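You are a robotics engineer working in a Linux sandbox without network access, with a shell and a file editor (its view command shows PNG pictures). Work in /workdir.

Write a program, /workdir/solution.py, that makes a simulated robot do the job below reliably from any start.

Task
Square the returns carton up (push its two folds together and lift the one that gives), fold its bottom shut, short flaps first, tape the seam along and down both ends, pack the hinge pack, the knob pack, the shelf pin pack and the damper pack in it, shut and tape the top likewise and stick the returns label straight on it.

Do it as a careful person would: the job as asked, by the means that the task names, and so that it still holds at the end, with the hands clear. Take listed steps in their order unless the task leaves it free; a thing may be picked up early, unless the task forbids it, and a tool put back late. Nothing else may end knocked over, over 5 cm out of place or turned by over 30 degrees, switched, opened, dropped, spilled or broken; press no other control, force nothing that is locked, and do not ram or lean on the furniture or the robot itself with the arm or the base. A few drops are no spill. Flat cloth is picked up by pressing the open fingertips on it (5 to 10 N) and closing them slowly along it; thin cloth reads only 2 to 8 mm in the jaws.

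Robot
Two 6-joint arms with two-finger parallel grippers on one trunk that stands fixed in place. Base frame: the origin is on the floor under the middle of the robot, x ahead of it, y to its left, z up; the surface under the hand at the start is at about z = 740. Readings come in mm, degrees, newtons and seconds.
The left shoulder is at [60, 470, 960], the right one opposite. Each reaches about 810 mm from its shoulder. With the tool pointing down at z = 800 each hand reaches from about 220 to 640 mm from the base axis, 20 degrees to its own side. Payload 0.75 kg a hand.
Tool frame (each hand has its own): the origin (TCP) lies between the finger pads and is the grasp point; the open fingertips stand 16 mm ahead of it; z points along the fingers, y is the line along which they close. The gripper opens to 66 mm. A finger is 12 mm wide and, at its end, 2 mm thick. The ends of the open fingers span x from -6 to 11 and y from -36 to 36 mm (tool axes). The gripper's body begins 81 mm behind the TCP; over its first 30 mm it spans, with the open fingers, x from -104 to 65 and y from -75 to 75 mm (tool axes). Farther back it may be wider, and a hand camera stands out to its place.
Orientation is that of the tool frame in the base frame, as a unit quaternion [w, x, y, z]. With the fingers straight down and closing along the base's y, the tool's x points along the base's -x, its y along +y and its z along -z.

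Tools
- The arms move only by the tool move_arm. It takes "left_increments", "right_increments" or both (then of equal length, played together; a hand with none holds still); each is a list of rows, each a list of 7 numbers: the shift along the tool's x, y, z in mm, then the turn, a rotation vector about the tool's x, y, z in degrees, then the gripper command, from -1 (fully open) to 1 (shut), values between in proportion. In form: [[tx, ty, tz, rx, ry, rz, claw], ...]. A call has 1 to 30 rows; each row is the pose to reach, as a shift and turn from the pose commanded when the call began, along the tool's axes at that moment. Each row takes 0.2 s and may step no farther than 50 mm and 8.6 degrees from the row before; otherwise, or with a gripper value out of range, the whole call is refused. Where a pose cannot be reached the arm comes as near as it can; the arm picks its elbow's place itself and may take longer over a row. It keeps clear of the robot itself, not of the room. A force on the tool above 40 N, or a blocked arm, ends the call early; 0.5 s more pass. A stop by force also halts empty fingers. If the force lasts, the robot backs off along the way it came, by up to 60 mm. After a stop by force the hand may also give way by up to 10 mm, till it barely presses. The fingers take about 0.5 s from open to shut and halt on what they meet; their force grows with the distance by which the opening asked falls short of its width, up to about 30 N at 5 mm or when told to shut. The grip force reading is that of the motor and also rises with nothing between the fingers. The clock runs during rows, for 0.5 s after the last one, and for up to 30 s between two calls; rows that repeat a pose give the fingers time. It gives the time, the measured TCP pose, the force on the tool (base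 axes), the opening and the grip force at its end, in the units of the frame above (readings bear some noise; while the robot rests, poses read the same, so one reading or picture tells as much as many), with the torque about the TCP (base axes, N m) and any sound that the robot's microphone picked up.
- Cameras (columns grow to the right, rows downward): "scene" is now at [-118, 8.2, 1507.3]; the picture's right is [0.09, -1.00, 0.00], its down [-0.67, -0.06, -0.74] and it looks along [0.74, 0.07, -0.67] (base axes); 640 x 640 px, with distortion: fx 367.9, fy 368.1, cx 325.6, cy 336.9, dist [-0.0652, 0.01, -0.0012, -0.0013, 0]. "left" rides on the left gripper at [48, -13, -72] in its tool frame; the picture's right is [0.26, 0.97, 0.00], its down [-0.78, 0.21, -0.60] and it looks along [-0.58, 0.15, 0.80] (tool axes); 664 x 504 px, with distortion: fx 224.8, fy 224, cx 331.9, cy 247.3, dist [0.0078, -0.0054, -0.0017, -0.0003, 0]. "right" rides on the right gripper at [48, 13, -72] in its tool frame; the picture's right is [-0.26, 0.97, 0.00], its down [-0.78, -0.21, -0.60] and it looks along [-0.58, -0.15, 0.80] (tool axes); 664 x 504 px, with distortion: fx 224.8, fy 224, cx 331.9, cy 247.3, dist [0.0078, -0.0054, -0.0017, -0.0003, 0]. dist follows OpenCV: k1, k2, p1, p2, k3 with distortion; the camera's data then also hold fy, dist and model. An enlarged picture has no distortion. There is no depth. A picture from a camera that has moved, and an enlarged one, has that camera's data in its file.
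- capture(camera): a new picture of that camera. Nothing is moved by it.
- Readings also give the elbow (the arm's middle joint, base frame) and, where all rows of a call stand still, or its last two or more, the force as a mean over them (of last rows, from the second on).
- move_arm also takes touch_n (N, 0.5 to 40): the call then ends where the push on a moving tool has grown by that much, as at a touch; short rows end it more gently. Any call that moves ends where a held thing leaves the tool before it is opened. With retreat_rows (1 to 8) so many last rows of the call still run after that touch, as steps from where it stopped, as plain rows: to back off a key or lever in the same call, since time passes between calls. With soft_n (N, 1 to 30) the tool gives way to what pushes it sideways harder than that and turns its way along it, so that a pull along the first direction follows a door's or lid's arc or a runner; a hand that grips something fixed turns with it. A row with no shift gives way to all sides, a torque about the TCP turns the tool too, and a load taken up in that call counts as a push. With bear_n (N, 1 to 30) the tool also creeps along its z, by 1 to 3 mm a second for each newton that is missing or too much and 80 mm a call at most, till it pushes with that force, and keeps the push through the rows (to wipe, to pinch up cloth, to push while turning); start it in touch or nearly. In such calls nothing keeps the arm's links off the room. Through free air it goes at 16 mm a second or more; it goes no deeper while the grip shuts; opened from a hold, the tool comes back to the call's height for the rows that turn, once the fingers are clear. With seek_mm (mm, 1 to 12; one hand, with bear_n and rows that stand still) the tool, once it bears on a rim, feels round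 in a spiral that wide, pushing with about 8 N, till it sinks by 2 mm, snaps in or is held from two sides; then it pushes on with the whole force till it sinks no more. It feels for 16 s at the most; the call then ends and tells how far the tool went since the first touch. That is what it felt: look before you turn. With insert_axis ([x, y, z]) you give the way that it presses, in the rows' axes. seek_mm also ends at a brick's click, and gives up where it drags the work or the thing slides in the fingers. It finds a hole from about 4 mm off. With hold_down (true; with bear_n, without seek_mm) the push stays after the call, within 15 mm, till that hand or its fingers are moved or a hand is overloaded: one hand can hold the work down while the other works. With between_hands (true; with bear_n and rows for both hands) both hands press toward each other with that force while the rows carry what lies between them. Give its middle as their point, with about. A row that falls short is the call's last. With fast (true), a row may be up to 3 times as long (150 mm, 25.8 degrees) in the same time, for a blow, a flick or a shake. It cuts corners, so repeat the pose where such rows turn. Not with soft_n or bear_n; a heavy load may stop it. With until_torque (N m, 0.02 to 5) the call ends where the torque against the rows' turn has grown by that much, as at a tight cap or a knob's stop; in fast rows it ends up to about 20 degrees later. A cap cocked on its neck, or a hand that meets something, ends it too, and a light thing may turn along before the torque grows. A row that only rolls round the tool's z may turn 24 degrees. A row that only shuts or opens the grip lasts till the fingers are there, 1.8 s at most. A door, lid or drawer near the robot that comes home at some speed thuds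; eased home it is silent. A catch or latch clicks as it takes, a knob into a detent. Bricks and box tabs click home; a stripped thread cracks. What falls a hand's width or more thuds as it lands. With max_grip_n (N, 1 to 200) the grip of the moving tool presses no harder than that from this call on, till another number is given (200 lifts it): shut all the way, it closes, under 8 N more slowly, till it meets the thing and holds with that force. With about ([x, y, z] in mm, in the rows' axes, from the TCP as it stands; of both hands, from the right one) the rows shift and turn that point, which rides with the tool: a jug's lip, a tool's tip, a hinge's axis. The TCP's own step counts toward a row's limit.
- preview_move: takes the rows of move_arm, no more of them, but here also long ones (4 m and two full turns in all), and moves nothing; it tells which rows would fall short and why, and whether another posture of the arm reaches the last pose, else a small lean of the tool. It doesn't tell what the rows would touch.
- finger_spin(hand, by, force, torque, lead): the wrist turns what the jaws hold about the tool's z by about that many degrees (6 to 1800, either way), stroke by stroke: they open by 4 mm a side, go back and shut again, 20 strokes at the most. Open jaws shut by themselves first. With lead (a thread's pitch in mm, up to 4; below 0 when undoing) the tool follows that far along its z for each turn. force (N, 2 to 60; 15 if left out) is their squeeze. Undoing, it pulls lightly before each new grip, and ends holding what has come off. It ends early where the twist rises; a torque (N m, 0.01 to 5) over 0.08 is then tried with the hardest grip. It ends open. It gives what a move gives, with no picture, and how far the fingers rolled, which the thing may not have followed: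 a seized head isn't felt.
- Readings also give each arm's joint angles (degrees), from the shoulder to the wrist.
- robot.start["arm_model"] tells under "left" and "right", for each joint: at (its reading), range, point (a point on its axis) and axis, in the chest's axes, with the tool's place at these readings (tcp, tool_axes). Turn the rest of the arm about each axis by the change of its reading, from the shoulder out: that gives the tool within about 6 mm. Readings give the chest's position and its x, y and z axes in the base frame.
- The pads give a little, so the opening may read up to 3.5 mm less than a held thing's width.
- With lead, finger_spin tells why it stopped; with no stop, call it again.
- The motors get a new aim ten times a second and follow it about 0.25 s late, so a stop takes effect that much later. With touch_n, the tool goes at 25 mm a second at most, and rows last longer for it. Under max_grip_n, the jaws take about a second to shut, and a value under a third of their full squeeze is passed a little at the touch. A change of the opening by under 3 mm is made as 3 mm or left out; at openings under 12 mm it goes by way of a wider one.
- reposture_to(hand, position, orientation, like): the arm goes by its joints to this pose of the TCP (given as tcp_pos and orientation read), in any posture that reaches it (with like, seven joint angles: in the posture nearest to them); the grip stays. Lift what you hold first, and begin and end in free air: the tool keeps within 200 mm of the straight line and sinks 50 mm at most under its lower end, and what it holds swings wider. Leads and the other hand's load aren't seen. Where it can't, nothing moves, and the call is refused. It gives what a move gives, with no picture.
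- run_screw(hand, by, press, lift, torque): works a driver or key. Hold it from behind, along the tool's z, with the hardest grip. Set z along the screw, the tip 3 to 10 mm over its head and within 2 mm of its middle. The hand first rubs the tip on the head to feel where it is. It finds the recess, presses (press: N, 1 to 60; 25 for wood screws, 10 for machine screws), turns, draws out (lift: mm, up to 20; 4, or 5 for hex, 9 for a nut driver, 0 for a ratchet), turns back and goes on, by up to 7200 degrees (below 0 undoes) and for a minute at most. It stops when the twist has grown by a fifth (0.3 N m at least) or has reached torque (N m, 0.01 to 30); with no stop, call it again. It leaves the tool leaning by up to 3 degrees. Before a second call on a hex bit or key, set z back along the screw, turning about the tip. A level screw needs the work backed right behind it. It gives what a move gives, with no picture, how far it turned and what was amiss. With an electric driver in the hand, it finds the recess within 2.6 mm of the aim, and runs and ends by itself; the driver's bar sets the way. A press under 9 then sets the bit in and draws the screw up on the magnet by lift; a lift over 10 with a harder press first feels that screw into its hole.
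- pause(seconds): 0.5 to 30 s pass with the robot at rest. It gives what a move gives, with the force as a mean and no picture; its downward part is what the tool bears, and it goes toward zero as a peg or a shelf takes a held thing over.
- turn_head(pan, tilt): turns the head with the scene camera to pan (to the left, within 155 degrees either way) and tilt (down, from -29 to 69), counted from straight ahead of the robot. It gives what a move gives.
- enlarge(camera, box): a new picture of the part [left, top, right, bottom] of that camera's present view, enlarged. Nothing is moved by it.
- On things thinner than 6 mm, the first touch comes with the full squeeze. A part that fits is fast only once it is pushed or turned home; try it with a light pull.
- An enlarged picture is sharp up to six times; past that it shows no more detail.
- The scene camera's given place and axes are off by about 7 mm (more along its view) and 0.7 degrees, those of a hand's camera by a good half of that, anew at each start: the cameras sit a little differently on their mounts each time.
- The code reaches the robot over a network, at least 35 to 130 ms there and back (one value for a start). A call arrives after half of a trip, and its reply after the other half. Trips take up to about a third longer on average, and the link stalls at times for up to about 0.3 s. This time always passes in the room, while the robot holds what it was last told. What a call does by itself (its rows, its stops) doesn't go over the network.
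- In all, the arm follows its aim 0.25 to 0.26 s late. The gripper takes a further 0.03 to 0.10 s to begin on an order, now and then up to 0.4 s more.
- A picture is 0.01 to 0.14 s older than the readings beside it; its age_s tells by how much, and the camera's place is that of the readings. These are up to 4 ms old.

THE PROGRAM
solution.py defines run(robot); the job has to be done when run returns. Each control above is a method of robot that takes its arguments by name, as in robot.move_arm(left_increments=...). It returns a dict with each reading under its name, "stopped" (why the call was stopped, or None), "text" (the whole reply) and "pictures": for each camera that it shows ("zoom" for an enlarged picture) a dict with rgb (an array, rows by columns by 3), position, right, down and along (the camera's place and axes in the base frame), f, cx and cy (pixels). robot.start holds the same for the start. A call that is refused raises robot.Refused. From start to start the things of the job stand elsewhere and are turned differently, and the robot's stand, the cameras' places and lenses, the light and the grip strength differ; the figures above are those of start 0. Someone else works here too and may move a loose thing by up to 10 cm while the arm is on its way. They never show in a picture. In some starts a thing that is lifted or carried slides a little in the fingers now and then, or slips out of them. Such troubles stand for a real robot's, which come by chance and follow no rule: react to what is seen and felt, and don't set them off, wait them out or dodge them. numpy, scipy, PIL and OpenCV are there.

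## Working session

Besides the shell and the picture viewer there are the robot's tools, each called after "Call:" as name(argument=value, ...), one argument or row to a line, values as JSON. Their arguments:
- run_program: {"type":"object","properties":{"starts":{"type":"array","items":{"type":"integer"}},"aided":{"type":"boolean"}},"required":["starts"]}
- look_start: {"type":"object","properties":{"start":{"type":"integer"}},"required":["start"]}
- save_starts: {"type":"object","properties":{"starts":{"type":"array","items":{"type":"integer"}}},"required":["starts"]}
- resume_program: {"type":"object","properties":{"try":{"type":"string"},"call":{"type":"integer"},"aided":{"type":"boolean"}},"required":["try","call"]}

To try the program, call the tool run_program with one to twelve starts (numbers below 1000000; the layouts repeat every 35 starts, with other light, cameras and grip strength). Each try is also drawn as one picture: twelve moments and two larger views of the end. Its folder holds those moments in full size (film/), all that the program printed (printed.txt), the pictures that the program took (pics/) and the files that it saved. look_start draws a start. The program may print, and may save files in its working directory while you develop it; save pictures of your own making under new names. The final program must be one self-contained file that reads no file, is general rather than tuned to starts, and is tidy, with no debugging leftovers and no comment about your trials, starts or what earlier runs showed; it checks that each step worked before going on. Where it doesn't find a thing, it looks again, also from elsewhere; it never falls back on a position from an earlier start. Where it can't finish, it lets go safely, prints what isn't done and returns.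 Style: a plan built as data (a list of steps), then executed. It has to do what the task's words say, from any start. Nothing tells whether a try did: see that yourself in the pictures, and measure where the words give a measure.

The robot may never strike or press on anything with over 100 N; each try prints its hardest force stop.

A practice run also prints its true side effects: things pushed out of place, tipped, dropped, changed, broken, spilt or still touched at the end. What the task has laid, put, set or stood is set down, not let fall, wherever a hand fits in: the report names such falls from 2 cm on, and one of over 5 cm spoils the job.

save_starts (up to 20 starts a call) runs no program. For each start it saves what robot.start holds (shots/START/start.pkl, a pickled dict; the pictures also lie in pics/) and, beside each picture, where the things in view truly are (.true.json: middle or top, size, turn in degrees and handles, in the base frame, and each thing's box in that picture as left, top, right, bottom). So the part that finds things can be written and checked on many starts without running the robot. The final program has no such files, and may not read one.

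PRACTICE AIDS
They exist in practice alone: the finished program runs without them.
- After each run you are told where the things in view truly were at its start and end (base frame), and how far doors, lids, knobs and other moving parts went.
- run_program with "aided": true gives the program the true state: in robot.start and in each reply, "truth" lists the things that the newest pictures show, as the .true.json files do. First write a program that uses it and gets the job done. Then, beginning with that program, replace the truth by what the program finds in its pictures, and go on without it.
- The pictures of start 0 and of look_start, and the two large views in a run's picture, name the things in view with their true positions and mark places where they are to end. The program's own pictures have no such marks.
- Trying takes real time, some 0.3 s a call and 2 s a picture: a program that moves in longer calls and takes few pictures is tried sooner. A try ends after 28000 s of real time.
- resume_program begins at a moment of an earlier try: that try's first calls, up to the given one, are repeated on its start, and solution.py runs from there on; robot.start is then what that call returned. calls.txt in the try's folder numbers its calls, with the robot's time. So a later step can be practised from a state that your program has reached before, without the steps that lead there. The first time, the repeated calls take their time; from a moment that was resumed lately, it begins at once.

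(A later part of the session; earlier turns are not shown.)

```bash
cd /workdir && cat prog/70_*
```

```text
# ------------------------------------------------------- erecting the carton

NEAR, FAR = -1, 1  # the carton's long sides
FOLDS = np.array([(0, 0, 0, 0), (0, 50, 0, 50), (0, 86, 42, 86), (42, 86, 42, 86), (52, 89, 52, 89),
                  (90, 90, 90, 90)])  # the angles to which the flaps spring back after each stage of shutting them


def from_end(end, pitch, roll=0):
    """A tool that comes from one end of the carton, pointing down by `pitch`; with no roll its housing is below."""
    up = vec(-end * sin(pitch), 0, cos(pitch))
    return axes((-end * cos(pitch), 0, -sin(pitch)), x=up * cos(roll) - Y * sin(roll))


class Squaring:
    """Where the hands go to square a carton that lies on its front wall."""

    def __init__(self, carton):
        self.carton, self.along = carton, carton.pose.R[:, 0]
        fold = carton.pose.p - self.along * (LENGTH + WIDTH * cos(carton.corner)) / 2
        self.base = Pose((*fold[:2], TABLE), turn(carton.pose.yaw * Z))
        self.stop = self.base @ placing(TIP, -5 * X, leaning(23))  # the left hand at the fold that stays down

    def lifter(self, corner):
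        """The right hand at the fold that gives."""
        return self.base @ placing(TIP, (LENGTH + 8 + WIDTH * cos(corner), 0, WIDTH * sin(corner) - 4), axes(-Z, x=X))

    def backing(self, corner):
        """The left hand at the wall that has come up."""
        tip = self.base @ vec(51.4 * cos(corner) / sin(corner) - 6, 0, 55)
        return placing(TIP, tip, turn(min(self.base.yaw, -85) * Z) @ leaning(60))

    def push(self, corner):
        """The force that bends the four creases."""
        return self.along * min(16, 300 * (LENGTH + WIDTH * cos(corner)) / (LENGTH * WIDTH * sin(corner)))

    def opened(self, corner):
        shift = self.along * WIDTH / 2 * (cos(corner) - cos(self.carton.corner))
        return self.carton.but(pose=self.carton.pose + shift, corner=corner)

    def room(self, job):
        """How far the carton and the hands keep from all else."""
        rig, aside = job.rig, 20 * self.along
        return min(gap_to(others_than(job, "carton"), np.vstack(self.carton.shape)),
                   rig.room_for("left", [self.stop - aside + 45 * Z, self.stop - aside, self.stop + 2 * aside],
                                ["carton", "table"], 40),
                   rig.room_for("left", [self.backing(62), self.backing(115)], ["carton"], 40),
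                   rig.room_for("right", [self.lifter(FLAT) + aside, self.lifter(115)], ["carton", "table"], 50))


def draw_near(job):
    """Slides and turns the flat carton to where both hands have room at its folds; the left hand helps if it can."""
    def touch(pose, along, lean=0, heading=0):
        tip = (*(pose @ (along * X))[:2], TABLE + 10 + along / 50 + lean / 12)
        return placing(TIP, tip, turn(heading * Z) @ leaning(lean))

    def suits_left(way):
        return job.rig.room_for("left", [way[0] + 50 * Z, *way, way[1] + 60 * Z], ["carton", "table"], 30) > 5

    middle = Pose(job.spots["turning"] @ (X * WIDTH / 2), LYING)
    places = (middle + (x, y, 0) for x, y in in_order(np.hypot, range(-48, 37, 12), range(-60, 37, 12)))
    goal = max(places, key=lambda place: min(Squaring(job.carton.but(pose=place)).room(job), 25))
    for _ in range(5):
        ends = job.see_carton().pose, goal
        askew = abs(ends[0].yaw - goal.yaw) > (11 if job.again else 6)
        if not askew and apart(*ends) < (50 if Squaring(job.carton).room(job) > 10 else 18):
            return
        lefts = ([touch(end, along, lean, -60) for end in ends]
                 for lean, along in product((40, 30, 20), (-140, -165, -185)))
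        left = askew and next(filter(suits_left, lefts), None)
        if left:
            drag(job.rig, 30, 12, left=left, right=[touch(end, 140) for end in ends])
        else:
            along = 140 if askew and apart(*ends, 1) < 25 else 0
            drag(job.rig, OPEN, 14, right=[touch(end, along, heading=end.yaw + 90) + 3 * Z for end in ends])
    raise Trouble("the flat carton does not come along")


def square_up(job):
    """Pushes the two folds together, lifts the one that gives, and bends the walls a little past square."""
    rig, carton = job.rig, job.see_carton(*(job.carton.but(corner=corner) for corner in (FLAT, 35, 65, 90)))
    work = Squaring(carton)
    along, stop, lifter, backing, push = work.along, work.stop, work.lifter, work.backing, work.push
    first = min(max(carton.corner, FLAT), 62)
    beside = {"left": stop - 14 * along, "right": lifter(first) + 20 * along}
    for hand, opening in (("left", 40), ("right", 50)):
        rig.travel(hand, beside[hand] + 45 * Z, [beside[hand]], opening=opening)
    if apart(job.see_carton().pose, carton.pose) > 12:
        raise Trouble("the carton has been moved")
    rig.move(speed=100, left=beside["left"] + 6 * Z, right=beside["right"] + 4 * Z)
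    stop += (feel_level(rig, "left", beside["left"]) + 1) * Z
    level = feel_level(rig, "right", beside["right"] - 2 * Z) * Z if first < 5 else 0 * Z
    rig.move(speed=60, left=[stop - 14 * along, stop], right=[beside["right"] + level, lifter(first) + level])
    for corners, speed, dwell in (([first], 50, 2), ([4, 7, 12], 15, 0), ([18, 22, 26, 30, 35, 42, 50, 62], 50, 0)):
        corners = [max(corner, first) for corner in corners]
        rig.move(speed=speed, dwell=dwell, left=[Press(stop, .8 * push(corner)) for corner in corners],
                 right=[Press(lifter(corner) + level, -push(corner)) for corner in corners])
    rig.move(speed=80, left=stop - 10 * along + 5 * Z, right=lifter(62))
    if job.see_carton(work.opened(62), work.opened(FLAT)).corner < 40:
        raise Trouble("the fold has not come up")
    rig.move(opening=40 if work.base.yaw < -80 else 14, left=[backing(90), backing(62)])
    corners = np.linspace(62, 112, 7)
    rig.move(speed=70, dwell=12, left=[Press(backing(corner), 1.4 * push(corner)) for corner in corners],
             right=[Press(lifter(corner), -1.4 * push(corner)) for corner in corners])
    corners = np.linspace(112, 90, 4)
    rig.move(speed=70, left=[backing(corner) - 6 * along for corner in corners],
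             right=[lifter(corner) + 3 * along for corner in corners])
    if abs(job.see_carton(work.opened(90)).corner - 90) > 15:
        raise Trouble("the carton has not come square")


def swing_over(job, hands, poses, force):
    """Lifts the carton between the hands, takes it through the poses and sets it down on the bench."""
    rig = job.rig
    end = Pose((*job.spots["bench"].p[:2], poses[-1].p[2]), poses[-1].R)
    lifted = [pose + 15 * Z for pose in poses + [end + (poses[-1].p - end.p) * Y, end]]  # round the label feeder

    def clamp(pose, side):
        return Press(hands(pose, side), -side * force * pose.R[:, 0])

    both(rig, lambda side: [hands(poses[0], side), clamp(poses[0], side)], speed=60, dwell=2)
    both(rig, lambda side: [clamp(pose, side) for pose in lifted], speed=110)
    both(rig, lambda side: clamp(end, side), speed=40)
    both(rig, lambda side: hands(end, side), speed=40)
    both(rig, lambda side: hands(end, side) + 55 * side * end.R[:, 0], speed=90)


def stand_up(job):
    """Clamps the squared carton by its end walls and stands it on its top flaps."""
    if not job.carton.lying:
        return
    if apart(job.rig.right.target, Squaring(job.carton).lifter(90)) > 60:
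        square_up(job)
    rig, start, spot = job.rig, job.carton.pose, job.spots["turning"]

    def hands(pose, end):
        return pose @ placing(TIP, (end * END, 34, 20), from_end(end, 0))

    poses = []
    for tilt in range(0, 91, 10):
        slid = start.slid(np.r_[(spot.p - start.p)[:2], spot.yaw - start.yaw] * min(tilt / 60, 1))
        height = TABLE + SIDE * cos(tilt) + (HEIGHT / 2 + FLAP) * sin(tilt)
        poses.append(Pose((*slid.p[:2], height), slid.R @ turn(-tilt * X)))
    rig.grip(right=0)
    rig.move(left=rig.left.target - 30 * start.R[:, 0] + 60 * Z)
    rig.travel("left", hands(start, -1) - 30 * start.R[:, 0], [hands(pose, -1) for pose in poses], opening=OPEN)
    rig.move(left=hands(start, -1) - 6 * start.R[:, 0],
             right=[start @ placing(TIP, (END + 2, 68, 12), axes((-1, -1, 0), x=Z)), hands(start, 1) + 34 * Z])
    rig.move(speed=40, opening=OPEN, right=hands(start, 1))
    swing_over(job, hands, poses, 9)
    job.see_carton(Carton(job.spots["bench"], 82), hands=HANDS)


def turn_over(job):
    """Turns the carton upright: the left hand is the pivot, the right one rolls it."""
    if job.see_carton().lower:
        return
    rig, carton, start = job.rig, job.carton, job.carton.pose

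    def hands(pose, end):
        R = pose.R @ from_end(1, 16 * pose.R[2, 2]) if end > 0 else start.R @ from_end(-1, 20, 180)
        return placing(TIP, pose @ vec(end * (END + 1), 0, -18), R)

    poses = [Pose((*start.p[:2], TABLE + SIDE * sin(tilt) + max((HEIGHT / 2 + FLAP) * cos(tilt), -TOP * cos(tilt))),
                  start.R @ turn(tilt * X)) for tilt in range(0, 181, 10)]
    rig.grip(left=0, right=OPEN)
    take_stations(job, lambda end: [hands(pose, end) for pose in [start + 40 * end * start.R[:, 0], *poses]])
    swing_over(job, hands, poses, 10)
    job.note_carton(Carton(job.spots["bench"], 180 - carton.corner, lower=90))
    job.see_carton(hands=HANDS)


def shove(job, spot):
    """Slides the carton to a spot, with the open fingers on two opposite corners."""
    rig = job.rig

    def at_corner(pose, end, gap=0, force=0):
        out = end * vec(cos(25), -sin(25), 0)
        tip = end * vec(END - OPEN / 2 * sin(25), OPEN / 2 * cos(25) - SIDE, 0) + 33 * Z + (gap + 2) * out
        return Press(pose @ placing(TIP, tip, turn(-25 * Z) @ from_end(end, pitches[end], 180)),
                     -force * end * pose.R @ vec(cos(35), -sin(35), 0))

    def way(end):
        return [at_corner(start, end, 40), *(at_corner(pose, end) for pose in poses), at_corner(goal.pose, end, 50)]

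    def room(hand, pitch):
        pitches[ENDS[hand]] = pitch
        return min(rig.room_for(hand, way(ENDS[hand]), ["carton", *job.packed], OPEN), 20)

    job.see_carton()
    for _ in range(3):
        start, goal, pitches = job.carton.pose, job.carton.but(pose=job.spots[spot]), {}
        poses = [start.toward(goal.pose, k / 6) for k in range(7)]
        for hand, end in ENDS.items():
            pitches[end] = max((25, 15, 35, 45, 55), key=lambda pitch: room(hand, pitch))
        rig.grip(left=OPEN, right=OPEN)
        take_stations(job, way)
        force = 6 if job.packed else 3
        both(rig, lambda end: at_corner(start, end, 0, force), speed=60)
        both(rig, lambda end: [at_corner(pose, end, 0, force) for pose in poses], speed=100)
        both(rig, lambda end: at_corner(goal.pose, end, 50), speed=80)
        if apart(job.see_carton(goal, hands=HANDS).pose, goal.pose) < 25:
            return
    raise Trouble("the carton does not slide to where it should")


# --------------------------------------------------------------------- flaps

def on_flap(pose, out, fold, R, reach, gap, force):
    """Fingertips, with the rotation R, on the flap at the side `out` of the carton, when it is folded so far."""
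    hinge = out * (LENGTH / 2, WIDTH / 2, 0) + Z * (HEIGHT / 2 - CARD * abs(out[0]))
    normal = out * cos(fold) + Z * sin(fold)
    tip = hinge + reach * (Z * cos(fold) - out * sin(fold)) + (CARD + gap) * normal
    return Press(pose @ placing(TIP, tip, R), -force * pose.R @ normal)


def on_long_flap(pose, end, fold, force=0, gap=0):
    """The shut fingers of the hand from that end, on the middle of its long flap."""
    R = turn(8 * (end > 0) * Z) @ from_end(end, 42, 180)
    return on_flap(pose @ Pose(6 * end * X), -end * Y, fold, R, 62, gap + 2.4, force)


def spread_long_flaps(job):
    """Bends both long flaps out a little: one that leans in bars the way of the short ones."""
    def inside(end, fold):
        return on_long_flap(job.carton.pose, end, fold, gap=-8)

    job.rig.grip(left=0, right=0)
    take_stations(job, lambda end: [inside(end, 25) + 70 * Z, inside(end, -22)])
    both(job.rig, lambda end: [inside(end, fold) for fold in (25, 0, -22)], speed=70, dwell=4)
    both(job.rig, lambda end: [inside(end, 0), inside(end, 20), inside(end, 25) + 70 * Z], speed=70)
    job.see_carton()


def fold_short_flaps(job):
    """Pushes both short flaps in, half way first and then flat."""
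    rig = job.rig

    def pushing(end, fold, force=0, gap=0):
        return on_flap(job.carton.pose, end * X, fold, from_end(end, min(fold, 72)), 48, gap, force)

    def push(folds, force, **options):
        both(rig, lambda end: [pushing(end, fold, force) for fold in folds], **options)
        if norm(rig.left.pose.p - rig.right.pose.p) > norm(rig.left.target.p - rig.right.target.p) + 25:
            raise Trouble("the short flaps do not give")

    start = job.see_carton().pose
    if job.again:
        spread_long_flaps(job)
    rig.grip(left=OPEN, right=OPEN)
    take_stations(job, lambda end: [pushing(end, 0, gap=35), pushing(end, 45), pushing(end, 95)])
    both(rig, lambda end: [pushing(end, 0), pushing(end, 5, 4)], speed=50, dwell=2)
    push((15, 25), 7, speed=70)
    push((35, 45, 55, 65), 7, speed=70)
    both(rig, lambda end: [pushing(end, 45), pushing(end, 15)])
    if abs((start.inverse @ job.see_carton(job.carton.but(upper=vec(0, 30, 0, 30))).pose).p[0]) > 28:
        raise Trouble("one short flap does not give")
    both(rig, lambda end: pushing(end, 35), speed=80)
    push((50, 65, 80, 95), 5, speed=80, dwell=4)
    both(rig, lambda end: [pushing(end, fold) for fold in (80, 60, 40)] + [pushing(end, 30, gap=70)], speed=110)
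    job.see_carton(job.carton.but(upper=FOLDS[1]), hands=HANDS)


def crease_long_flap(job, side):
    """Each hand holds its short flap down with one finger and rolls the other finger over the long flap."""
    rig, pose = job.rig, job.carton.pose

    def fork(end, along, height, roll=0, force=0, opening=OPEN):
        R = from_end(end, 31, roll * side)
        finger = TIP - end * side * Y * (opening / 2 + 1)
        return Press(pose @ placing(finger, (end * along, side * 33, HEIGHT / 2 + height), R), -force * Z, finger)

    def way_in(end):
        return [fork(end, 175, 45), fork(end, 135, 45), fork(end, 102, 30)]

    def way_out(end):
        return [fork(end, 92, 0, 60), fork(end, 135, 12, 60), fork(end, 175, 35, 60)]

    def rolled(end, rolls, opening=OPEN):
        return [fork(end, 92, -roll / 40, roll, 12, opening) for roll in rolls]

    if job.again and job.carton.upper[1 + side] > 33:
        return
    rig.grip(10, left=OPEN, right=OPEN)
    take_stations(job, lambda end: way_in(end) + rolled(end, (0, 45, 90)))
    both(rig, way_in, speed=100)
    both(rig, lambda end: [fork(end, 95, 12, force=3), *rolled(end, [0])], speed=50)
    both(rig, lambda end: rolled(end, range(15, 91, 15)), speed=80)
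    both(rig, lambda end: rolled(end, [90], 30), speed=12, opening=30)
    rig.call("pause", seconds=6)
    both(rig, lambda end: rolled(end, [90]), speed=15, opening=OPEN)
    both(rig, lambda end: rolled(end, (75, 60)) + way_out(end), speed=80)
    if job.see_carton(job.carton.but(upper=FOLDS[2 + (side == NEAR)]), job.carton, hands=HANDS).upper[1 + side] < 22:
        raise Trouble("the long flap still stands up")


def press_long_flaps(job):
    """Presses both long flaps shut, so that they stay low enough for one hand to hold."""
    rig, pose = job.rig, job.carton.pose
    pressing = partial(on_long_flap, pose)
    rig.grip(left=0, right=0)
    take_stations(job, lambda end: [pressing(end, 42, gap=15) + 50 * Z + 40 * end * pose.R[:, 0], pressing(end, 90)])
    both(rig, lambda end: [pressing(end, 42, gap=25)])
    both(rig, lambda end: [pressing(end, 42, 1.5)] + [pressing(end, fold, 3.5) for fold in range(50, 91, 8)], speed=60)
    rig.call("pause", seconds=5)
    height = max((pose.inverse @ arm.pose @ TIP)[2] for arm in rig.arms.values())
    both(rig, lambda end: [pressing(end, fold) for fold in (75, 60, 45)]
         + [pressing(end, 40) + 40 * Z, pressing(end, 40) + 40 * Z + 130 * end * pose.R[:, 0]], speed=110)
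    job.see_carton(job.carton.but(upper=FOLDS[4]), hands=HANDS)
    if height > TOP + 14:
        raise Trouble("the long flaps do not go flat")
```

```bash
cd /workdir && cat prog/80_* prog/90_*
```

```text
# ---------------------------------------------------------------------- tape

GRIP_POINT = vec(3, 0, 4)  # where the gun's handle lies between the pads


def gun_hold(lean):
    """The tool's pose in the gun's frame, leaning back along the handle."""
    return placing(GRIP_POINT, (-182, HANDLE_AT[1], -8), leaning(lean) @ turn(180 * Z))


def see_gun(job):
    """Finds the gun on the table, where the right arm would hide it."""
    job.rig.travel("right", REST)
    return job.find("tape gun")


def take_gun(job):
    """Lifts the gun by its handle, lets it settle in the fingers and sees how it then lies there."""
    rig, home = job.rig, see_gun(job)
    hold = max(map(gun_hold, (28, 36, 44, 20)), key=lambda hold: np.isfinite(
        rig.room_for("right", [home @ hold + 120 * Z, home @ hold])))
    rig.travel("right", home @ hold + 80 * Z, [home @ hold], opening=44)
    above = rig.right.target
    if apart(job.find("tape gun", rig.look("right")), home) > 30 or apart(rig.right.target, above) > 1:
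        raise Trouble("the tape gun has been moved")
    grasp, job.gun_home = job.places["tape gun"] @ hold, job.gun_home or job.places["tape gun"]
    rig.move(speed=80, dwell=1, right=[grasp + 60 * Z, grasp])
    rig.grip(right=0)
    if abs(rig.width("right") - HANDLE[1]) > 6:
        raise Trouble("the right hand has missed the tape gun's handle")
    job.note_held("right", "tape gun", hold)
    rig.move(speed=80, dwell=3, right=grasp + 120 * Z)
    rig.grip(15, right=0)
    rig.call("pause", seconds=1)
    rig.grip(right=0)
    see_gun_in_hand(job)


def see_gun_in_hand(job):
    """Finds how the gun lies in the fingers, where its weight turns it."""
    rig, hold = job.rig, gun_hold(48)
    views = [rig.look(at=rig.right.pose @ hold.inverse @ ROLL_AT, span=450), rig.look("right")]

    def sights(change):
        gun = rig.right.pose @ hold.nudged(change).inverse
        return [(view, moved(gun, shape), colour) for view in views
                for shape, colour in ((GUN_SHAPE, "warm"), (GUN_REDS, "red"))]

    change, edges, _ = fit_outlines(sights, (6, 1, 5, 1.5, 12, 4), (40, 24, 12, 6, 3))
    if edges < 50:
        raise Trouble("the tape gun does not lie in the hand as it should")
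    job.note_held("right", "tape gun", hold.nudged(change))


def put_gun_back(job):
    """Lays the gun down where it was taken from."""
    rig, home = job.rig, job.gun_home
    pose = home @ (gun_hold(35) - 8 * X)  # the gun slides forward as it lies down
    rig.travel("right", pose + 110 * Z, [pose])
    rig.move(speed=60, right=[pose + 45 * Z, pose])
    job.note_empty("right")
    rig.move(right=pose)
    rig.grip(right=44)
    job.note("tape gun", home)
    rig.move(right=pose + 90 * Z)


def roller(job, x, z, tilt, force=0 * X, y=0, pry=0):
    """The right hand with the gun's roller at a place on the carton.

    The long handle pries the jaws open and so turns in them; the hand makes up for it by the angle `pry`.
    """
    pose, hold = job.carton.pose, job.held["right"][1]
    tool = pose @ Pose((x, y, z), axes(-Y, x=cos(tilt) * X - sin(tilt) * Z)) @ hold
    way = np.sign(np.cross(hold.inverse.p, force @ pose.R.T @ tool.R)[2])
    return Press(tool @ Pose(R=turn(way * pry * Z)), pose.R @ force, hold.inverse.p)


def stroke(job, places, force, y=0, pressing=False):
    """Rolls tape on through places (x, z, tilt), and once more if it is not heard to come off the roll.

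    Gives the angle by which the gun has pried.
    """
    rig, clear, pry = job.rig, np.r_[-12 * unit(force)[::2], 0], 0
    silent = set(range(1, len(places)))
    for again in range(3):
        if again:
            rig.move(speed=70, right=[roller(job, *places[-1]), roller(job, *places[-1] + clear)])
        if again or not pressing:
            rig.move(speed=70, right=roller(job, *places[0] + clear))
            see_gun_in_hand(job)
            width = rig.width("right")
            rig.move(speed=40, right=[roller(job, *places[0] + clear, y=y), roller(job, *places[0], y=y)])
            rig.move(speed=40, right=roller(job, *places[0], force, y))
            pry = 9.5 * np.sqrt(np.clip(rig.width("right") - width - .25, 0, 2)) + 2 * again * bool(force[0])
        for k in range(1, len(places)):
            if force[2]:
                nose = job.held["right"][1].inverse.p
                places[:, 1] += .6 * np.clip((rig.right.pose @ nose - rig.right.target @ nose)[2], -8, 8)
            rig.heard = ""
            rig.move(speed=40, right=roller(job, *places[k], force, y, pry))
            silent -= {k} if "rip" in rig.heard else set()
        if not silent:
            break
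    return pry


def run_gun(job):
    """Rolls the tape up the far end, along the seam and down the near end, while the left hand holds the flaps."""
    rig, pose = job.rig, job.carton.pose
    end, top, tail = END + ROLLER, TOP + ROLLER, 7 if job.packed else -2
    on_seam = pose @ placing(TIP, (-76, 0, TOP), leaning(38))
    beside = pose @ placing(TIP, (-40, 60, TOP), axes((.5, -.87, -1.05), x=Z))
    rig.travel("left", on_seam + 75 * Z, [on_seam], opening=OPEN)
    job.check_carton()
    rig.move(speed=60, dwell=1, left=Press(on_seam, -16 * Z))
    if (pose.inverse @ rig.left.pose @ TIP)[2] > TOP + 10:
        raise Trouble("the flaps do not go flat")
    job.note_carton(job.carton.but(upper=90))

    rig.travel("right", roller(job, end + 35, 30, 98), [roller(job, 0, top, 75), roller(job, -end, 0, 38)])
    rig.move(left=Press(on_seam, pose.R @ (2, 0, -20)))
    stroke(job, vec((end, tail, 110), (end, 42, 106)), -7 * X, -3)
    rig.move(speed=60, right=[roller(job, end + 6, 44, 104), roller(job, end + 6, top + 12, 94)],
             left=Press(on_seam, -18 * Z))
    stroke(job, np.linspace((114, top, 80), (34, top, 78), 3), -9 * Z, 3)

    rig.move(speed=80, left=[on_seam, on_seam + pose.R @ (-20, 0, 50)])
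    rig.travel("left", beside + 50 * Z, [beside], opening=0)
    rig.move(speed=60, left=[beside, Press(beside, -18 * Z)])
    level = (pose.inverse @ rig.right.target @ job.held["right"][1].inverse).p[2]
    stroke(job, np.linspace((34, level, 78), (-116, level, 66), 4), -9 * Z, 3, pressing=True)
    rig.move(speed=60, right=[roller(job, -116, level + 8, 62), roller(job, -end - 12, level + 8, 40)],
             left=Press(beside, pose.R @ (-2, 0, -18)))
    pry = stroke(job, vec((-end, 33, 24), (-end, tail, 27)), 7 * X, 2)

    rig.heard = ""
    for tilt in (40, 46, 51, 56, 61):  # tips the blade into the tape
        if "snap" not in rig.heard:
            rig.move(speed=50, right=roller(job, -END - max(ROLLER, 29 * sin(tilt - 24.4)), tail, tilt, 6 * X, 2, pry))
    rig.move(speed=50, right=roller(job, -end - 10, tail, 50), left=Press(beside, -18 * Z))
    rig.move(speed=80, right=[roller(job, -end - 45, 10, 56), roller(job, -end - 45, 60, 60, y=-170)])
    rig.move(left=[beside, beside + pose.R @ (0, 40, 60)])


def bare_part(job):
    """The part of the seam or of its ends that the tape doesn't cover, if any."""
    rig, pose = job.rig, job.see_carton().pose
    seam = [(x, y, TOP) for x in range(-114, 115, 6) for y in (-7, 7)]
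    tails = {end: [(end * END, y, z) for z in range(22, 48, 5) for y in (-7, 7)] for end in ENDS.values()}
    near = rig.last_view
    rig.travel("right", pose @ Pose((190, -30, 60), axes((-.2, .3, -1), x=X)), opening=44)
    parts = (("seam", near, seam), ("near end", near, tails[-1]), ("far end", rig.look("right"), tails[1]))
    return next((part for part, view, points in parts if view.shows("tape", pose @ points).mean() < .85), None)


def tape(job):
    """Tapes the seam along and down both ends, and leaves the gun in its place."""
    if not job.again or bare_part(job):
        take_gun(job)
        job.see_carton()
        run_gun(job)
        put_gun_back(job)
        part = bare_part(job)
        if part:
            raise Trouble(f"the tape does not cover the {part}")
    if apart(see_gun(job) @ Pose(ROLL_AT), job.gun_home @ Pose(ROLL_AT)) > 40:
        take_gun(job)
        put_gun_back(job)


# --------------------------------------------------------------------- label

def laying(label, hold):
    """The hand that holds a label: over the place where it goes, at that place, and clear of it again."""
    return [label @ (hold + shift) for shift in ((28, 0, 85), (0, 0, 0), (-110, 0, 45))]


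def dabbing(label, pitch):
    """Open fingertips that press a label down at its far end, in its middle and at its near end."""
    def at(x, height, force):
        return Press(label @ placing(TIP, (x, 0, height), from_end(1, pitch, 180)), -force * Z)

    dab = [(15, 0), (2, 0), (0, 12), (2, 0), (15, 0)]
    return [at(40, 40, 0), *(at(x, *step) for x in (40, 0, -40) for step in dab), at(-40, 50, 0)]


def label_ways(job):
    """The ways to bring the label to the carton: hand, hold, its poses at the feeder, goal, the other hand's poses."""
    rig, source = job.rig, job.places["label"]
    for hand, skew, pitch, side in product(HANDS, (0, 20), (27, 33, 40), (1, -1)):
        end = ENDS[hand]
        R = turn(skew * end * Z) @ axes((cos(pitch), 0, -sin(pitch)), x=side * end * Y)
        hold = placing((3, 0, 9), -48 * X, R)
        way = [source @ (hold + shift) for shift in ((-35, 0, 15), (-20, 0, 0), (0, 0, 0), (-100, 0, 50))]
        for flap in (FAR, NEAR) if rig.room_for(hand, way, ["label"], 34) > 6 else ():
            goal = job.carton.pose @ Pose((0, 42 * flap, TOP), turn((90 + 90 * end) * Z))
            if rig.room_for(hand, laying(goal, hold), ["carton"], 0) > 6:
                for dabs in (dabbing(goal, pitch) for pitch in (72, 58, 44, 30)):
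                    if rig.room_for(other_hand(hand), dabs, ["carton", *PACKS], 44) > 6:
                        yield hand, hold, way, goal, dabs


def make_way_for_label(job):
    """Moves the carton, if need be, so that a hand gets at both the label and the carton's top."""
    def will_do(pose):
        job.note_carton(carton.but(pose=pose))
        way = next(label_ways(job), None)
        job.note_carton(carton)
        return way is not None

    for _ in range(4):
        carton = job.see_carton()
        if will_do(carton.pose):
            return
        touch = placing(TIP, carton.pose.p + TOP * Z, leaning(0))
        for x, y in in_order(np.hypot, range(-60, 61, 30), range(-200, 41, 40)):
            shift, pose = vec(x, y, 0), carton.pose + (x, y, 0)
            if (gap_to(others_than(job, "carton"), np.vstack(carton.but(pose=pose).shape)) > 30
                    and all(will_do(pose + off) for off in (0 * X, 12 * X, -12 * X, 12 * Y, -12 * Y))):
                drag(job.rig, OPEN, 13, right=(touch, touch + shift))
                job.note_carton(carton.but(pose=pose))
                break
        else:
            shove(job, "bench")
    raise Trouble("no hand can bring the label to the carton")


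def see_label(job, near):
    """The label's pose, if it is seen about there; fingers may hide its first half."""
    view = job.rig.look(at=near.p, span=330)
    change, edges, _ = fit_outlines(lambda x: [(view, moved(near.slid(x), LABEL_SHAPE), "white")],
                                    (15, 15, 10), (40, 20, 8, 3))
    pose = near.slid(change)
    white = view.shows("white", pose @ [(x, y, 0) for x in range(10, 51, 10) for y in range(-30, 31, 10)])
    return pose if edges > 25 and white.mean() > .6 else None


def peel_label(job):
    """Draws the label off its feeder."""
    rig = job.rig
    for hand in HANDS:
        rig.travel(hand, REST)
    source = job.find("label")
    make_way_for_label(job)
    hand, hold, way, *job.label_goal = next(label_ways(job))
    rig.travel(other_hand(hand), REST)
    rig.travel(hand, way[0], way[1:], opening=34)
    if apart(see_label(job, source) or Pose(), source) > 12:
        raise Trouble("the label feeder has been moved")
    rig.move(speed=40, **{hand: way[1:3]})
    rig.grip(**{hand: 0})
    job.note_held(hand, "label", hold)
    rig.move(speed=35, **{hand: way[3]})


def stick_label(job):
    """Lays the label on a long flap, far end first, and has the other hand press it on."""
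    rig = job.rig
    if not job.held:
        peel_label(job)
    (hand, (_, hold)), = job.held.items()
    other, (goal, dabs) = other_hand(hand), job.label_goal
    over, *onward = laying(goal, hold)
    rig.travel(hand, over, onward)
    rig.move(speed=60, **{hand: goal @ hold + 10 * Z})
    seen = see_label(job, goal + 2 * Z)
    job.note_empty(hand)
    if not seen:
        raise Trouble("the label is not in the fingers")
    hold = seen.inverse @ (goal + 2 * Z) @ hold
    rig.move(speed=40, **{hand: [goal @ hold + 10 * Z, goal @ hold + 4 * Z]})

    rig.travel(other, dabs[0], dabs[1:], opening=44)
    rig.move(speed=50, **{other: dabs[1:4]})
    rig.grip(**{hand: 10})
    rig.move(speed=30, **{hand: goal @ (hold + (-30, 0, 10))})
    rig.move(**{hand: laying(goal, hold)[-1]})
    for part in (dabs[4:9], dabs[9:14], dabs[14:]):
        rig.move(speed=70, dwell=1, **{other: part})
    for hand in (other, hand):
        rig.travel(hand, REST)
    seen = see_label(job, goal)
    carton = job.carton.fitted([rig.look(at=job.carton.pose.p, span=640)])
    if not seen or abs(wrap(seen.yaw - carton.pose.yaw, 180)) > 6:
        raise Trouble("the label does not lie straight on the carton")
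# ------------------------------------------------------------------ the plan

def clear_hands(job):
    """Puts down what the hands hold and takes the arms out of the way."""
    rig = job.rig
    for hand, arm in rig.arms.items():
        name, hold = job.held.get(hand, (None, None))
        if name != "label" and rig.width(hand) < 10:
            job.note_empty(hand)
        away = arm.target - 40 * arm.target.R[:, 2] + 25 * Z
        is_near = hand not in job.held and rig.clearance(hand, arm.goal)[0] < 15
        if is_near and np.isfinite(rig.room_for(hand, [arm.target, away])):
            rig.move(speed=80, opening=max(arm.opening, min(rig.width(hand) + 14, OPEN)), **{hand: [arm.target, away]})
    for hand, (name, hold) in list(job.held.items()):
        if name == "tape gun":
            put_gun_back(job)
        elif name in PACKS:
            rig.travel(hand, job.places[name] @ hold + 60 * Z)
            set_down(job, hand, job.places[name])
    for hand in HANDS:
        rig.travel(hand, REST)
        rig.relax(hand)


def look_again(job):
    """Finds the things anew, as they may have slipped or been moved; a pack may have fallen into the carton."""
    if not job.spots:
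        return
    carton = job.carton
    if carton.lying:
        job.see_carton(carton, carton.but(corner=FLAT), carton.but(corner=50), Carton(job.spots["bench"]))
    else:
        job.see_carton(carton, *(carton.but(upper=folds) for folds in FOLDS))
    is_open = job.carton.lower and len(job.packed) < len(PACKS)
    for name in ["tape gun", *PACKS]:
        if name not in job.packed and not (is_open and name in PACKS and is_in_carton(job, name)):
            job.find(name)


def closing(end):
    """The steps that shut and tape the end of the carton that is up."""
    return [
        (f"fold the short flaps of the {end} in", fold_short_flaps),
        (f"fold the far long flap of the {end} over them", crease_long_flap, FAR),
        (f"fold the near long flap of the {end} over them", crease_long_flap, NEAR),
        (f"press the {end} shut", press_long_flaps),
        (f"turn the {end}'s seam toward the tape gun", shove, "taping"),
        (f"tape the {end}", tape),
    ]


PLAN = [  # what is done, the function that does and checks it, and its arguments
    ("look the table over", survey),
    ("make room for the carton", make_room),
    ("draw the flat carton within reach", draw_near),
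    ("square the carton up", square_up),
    ("stand it bottom up", stand_up),
    *closing("bottom"),
    ("slide it to where it can be turned over", shove, "turning"),
    ("turn it upright", turn_over),
    *[(f"pack the {name}", pack, name) for name in PACKS],
    *closing("top"),
    ("stick the label on", stick_label),
    ("take the hands away", clear_hands),
]
ATTEMPTS = 6


def carry_out(job, title, action, *arguments):
    """Does one step; after trouble of any kind it lets go, looks and does it anew.  Tells whether it worked."""
    for attempt in range(ATTEMPTS):
        job.again = attempt > 0
        try:
            action(job, *arguments)
            return True
        except Exception as trouble:
            print(f"{title}: {trouble}")
        try:
            clear_hands(job)
            look_again(job)
        except Exception as trouble:
            print(f"letting go: {trouble}")
    return False


def run(robot):
    job = Job(robot)
    for number, step in enumerate(PLAN):
        if not carry_out(job, *step):
            print("Not done:", "; ".join(title for title, *_ in PLAN[number:]))
            return
    print("Done.")
```

```bash
cd /workdir && cat build.py lab.py rep.py ends.py; ls dev
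```

```text
"""build.py            -> final solution
   [U=until] build.py EXP [RUN[:start] MARK] -> development solution"""
import sys,glob,base64,zlib,pickletools,os
src='\n\n'.join(open(f).read() for f in sorted(glob.glob('/workdir/prog/*.py')))
if len(sys.argv)>1:
    state=None
    if len(sys.argv)>2:
        r=sys.argv[2].split(':'); d=glob.glob(f'/workdir/runs/{int(r[0]):03d}_start'+(r[1] if len(r)>1 else '*'))[0]
        raw=open(f'{d}/mark_{sys.argv[3]}.pkl','rb').read(); state=base64.b64encode(zlib.compress(raw))
        print('try',d.split('/')[-1],'call',next(a for o,a,_ in pickletools.genops(raw) if o.name.startswith('BININT')))
    src+=open('/workdir/dev/harness.py').read()+f'\nSTATE={state!r}\nUNTIL={os.environ.get("U",99)}\n'+''.join(open(f'/workdir/dev/{e}.py').read() for e in sys.argv[1].split('+'))
compile(src,'solution.py','exec')
open(os.environ.get('OUT','/workdir/solution.py'),'w').write(src)
import glob as _g
for _f in sorted(_g.glob('/workdir/prog/*.py'))+['/workdir/dev/harness.py']: exec(compile(open(_f).read(),_f,'exec'))
log=print
def rd(n): return _g.glob(f'/workdir/runs/{n:03d}_*')[0] if isinstance(n,int) else f'/workdir/runs/{n[0]:03d}_start{n[1]}'
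def ld(n,name): return pickle.load(open(f'{rd(n)}/{name}.pkl','rb'))
def calls(n):
    out=[]
    with open(rd(n)+'/calls.pkl','rb') as f:
        while True:
            try: out.append(pickle.load(f))
            except EOFError: return out
def ldview(n,name):
    p,pose,arms,T=ld(n,name); v=View(p); v.pose=pose; return v,arms,T
def sheet(ims,cols,w=None,out='/workdir/my/m.png'):
    if w: ims=[cv2.resize(i,(w,int(i.shape[0]*w/i.shape[1])),interpolation=cv2.INTER_AREA) for i in ims]
    W=max(i.shape[1] for i in ims);H=max(i.shape[0] for i in ims)
    M=np.zeros((H*((len(ims)+cols-1)//cols),W*cols,3),np.uint8)
    for k,i in enumerate(ims): M[(k//cols)*H:(k//cols)*H+i.shape[0],(k%cols)*W:(k%cols)*W+i.shape[1]]=i
    Image.fromarray(M).save(out)
def sketch(im,view,shape,col=(0,255,0)):
    for solid in shape:
        cv2.polylines(im,[cv2.convexHull(np.round(np.clip(view.pixels(solid),-5000,5000)*8).astype(np.int32))],True,col,1,cv2.LINE_AA,3)
    return im
def truth_of(n):
    T={}
    for f in _g.glob(f'/workdir/shots/{n}/pics/*.true.json'):
        d=json.load(open(f)); d=d if isinstance(d,list) else d.get('things',d)
        for t in d: T[t['name']]=t
    return T
def layout_of(n):
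    """true poses of the things of layout n (None where the aid doesn't list them)"""
    T=truth_of(n%35); L={}
    P=lambda k,a=0: Pose(T[k]['centre'],turn((T[k]['yaw']+a)*Z))
    b=T['returns carton back wall']; l=T['returns carton left wall']
    e=unit((np.array(b['centre'])-l['centre'])*(1,1,0)); mid=np.array(b['centre'])-85*e
    L['carton']=Pose((mid[0],mid[1],746.6),axes(-np.cross(Z,e),x=e))
    for k in PACKS: L[k]=P(k) if k in T else None
    L['label']=P('returns label',90) if 'returns label' in T else (P('label feeder',90)@Pose((-26,0,38)) if 'label feeder' in T else None)
    L['tape gun']=P('red tape gun')@Pose((141.5,-50,0)) if 'red tape gun' in T else None
    return L
def views_of(n):
    out=[]
    with open(rd(n)+'/views.pkl','rb') as f:
        while True:
            try: k,cam,p,pose,arms,T=pickle.load(f)
            except EOFError: return out
            out.append((k,cam,p,pose,arms,T))
def getview(n,call):
    bal=None
    for k,cam,p,pose,arms,T in views_of(n):
        if cam=='scene' and bal is None and 'dist' in p: bal=View({**p,'rgb':cv2.imdecode(p['rgb'],1)}).balance
        if k==call:
            v=View({**p,'rgb':cv2.imdecode(p['rgb'],1)},p.get('balance',bal if cam=='scene' else None)); v.pose=pose; v.arms=arms; v.T=T; v.camera=cam; return v
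def show(run,a,b,hands=HANDS):
    for n,name,k,r in calls(run):
        if a<=n<=b and 'left_tcp_pos' in r and name not in('capture','enlarge'):
            print(n,name[:4],f"t{r['t']:.1f}",max([len(v) for v in k.values() if isinstance(v,list)]+[0]),*[f"{h[0]}{np.round(r[h+'_tcp_pos']).astype(int)} F{np.round(r[h+'_ft_force']).astype(int)} w{r[h+'_gripper_width']} g{r[h+'_grip_force']}" for h in ([hands] if isinstance(hands,str) else hands)],(r['stopped'] or '')[:70],r.get('heard',''))
def brief(P): return f'({P.p[0]:.0f},{P.p[1]:.0f},{P.yaw:.0f})'
def ints(a): return ','.join(f'{x:.0f}' for x in a)
import sys,glob,re
for d in sorted(glob.glob(f'/workdir/runs/{int(sys.argv[1]):03d}_*'),key=lambda d:int(d.split('start')[1])):
    step='';out=[]
    for l in open(d+'/log.txt').read().split('\n'):
        if l.startswith('-'): step=l.split()[0]
        if l.startswith(('PRINT','GAVE','END','Traceback')) or 'REFUSED' in l or 'agree' in l or 'Error' in l or ('move_arm' in l and not re.search(r'heard: (rip|snap|, )*$',l)): out.append(step+' '+l.replace('PRINT ','').strip()[:130])
    s=int(d.split('start')[1]); print(f'== {s} (L{s%35})',*out,sep='\n   ' if len(out)>1 else ' ')
"""ends.py RUN: the last enlarged picture of each try, side by side"""
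import sys,glob,cv2,numpy as np
ims=[]
for d in sorted(glob.glob(f'/workdir/runs/{int(sys.argv[1]):03d}_*'),key=lambda d:int(d.split('start')[1])):
    f=sorted(glob.glob(d+'/pics/*_zoom.png'),key=lambda f:int(f.split('/')[-1].split('_')[0]))[-1]
    im=cv2.imread(f); h=im.shape[0]; im=cv2.resize(im[h//5:-h//5,h//5:-h//5],(300,300),interpolation=cv2.INTER_AREA)
    cv2.putText(im,d.split('start')[1],(4,20),0,.7,(0,255,255),2); ims.append(im)
ims+=[ims[0]*0]*(-len(ims)%4)
cv2.imwrite('/workdir/my/m.png',np.vstack([np.hstack(ims[k:k+4]) for k in range(0,len(ims),4)]))
c0.py
f1.py
f2.py
f3.py
f4.py
f5.py
f6.py
f7.py
g1.py
g2.py
g3.py
harness.py
k1.py
k2.py
l1.py
l2.py
noleft.py
p.py
s1.py
s2.py
s3.py
t0.py
t1.py
t2.py
t3.py
t4.py
t5.py
t6.py
t7.py
u1.py
```

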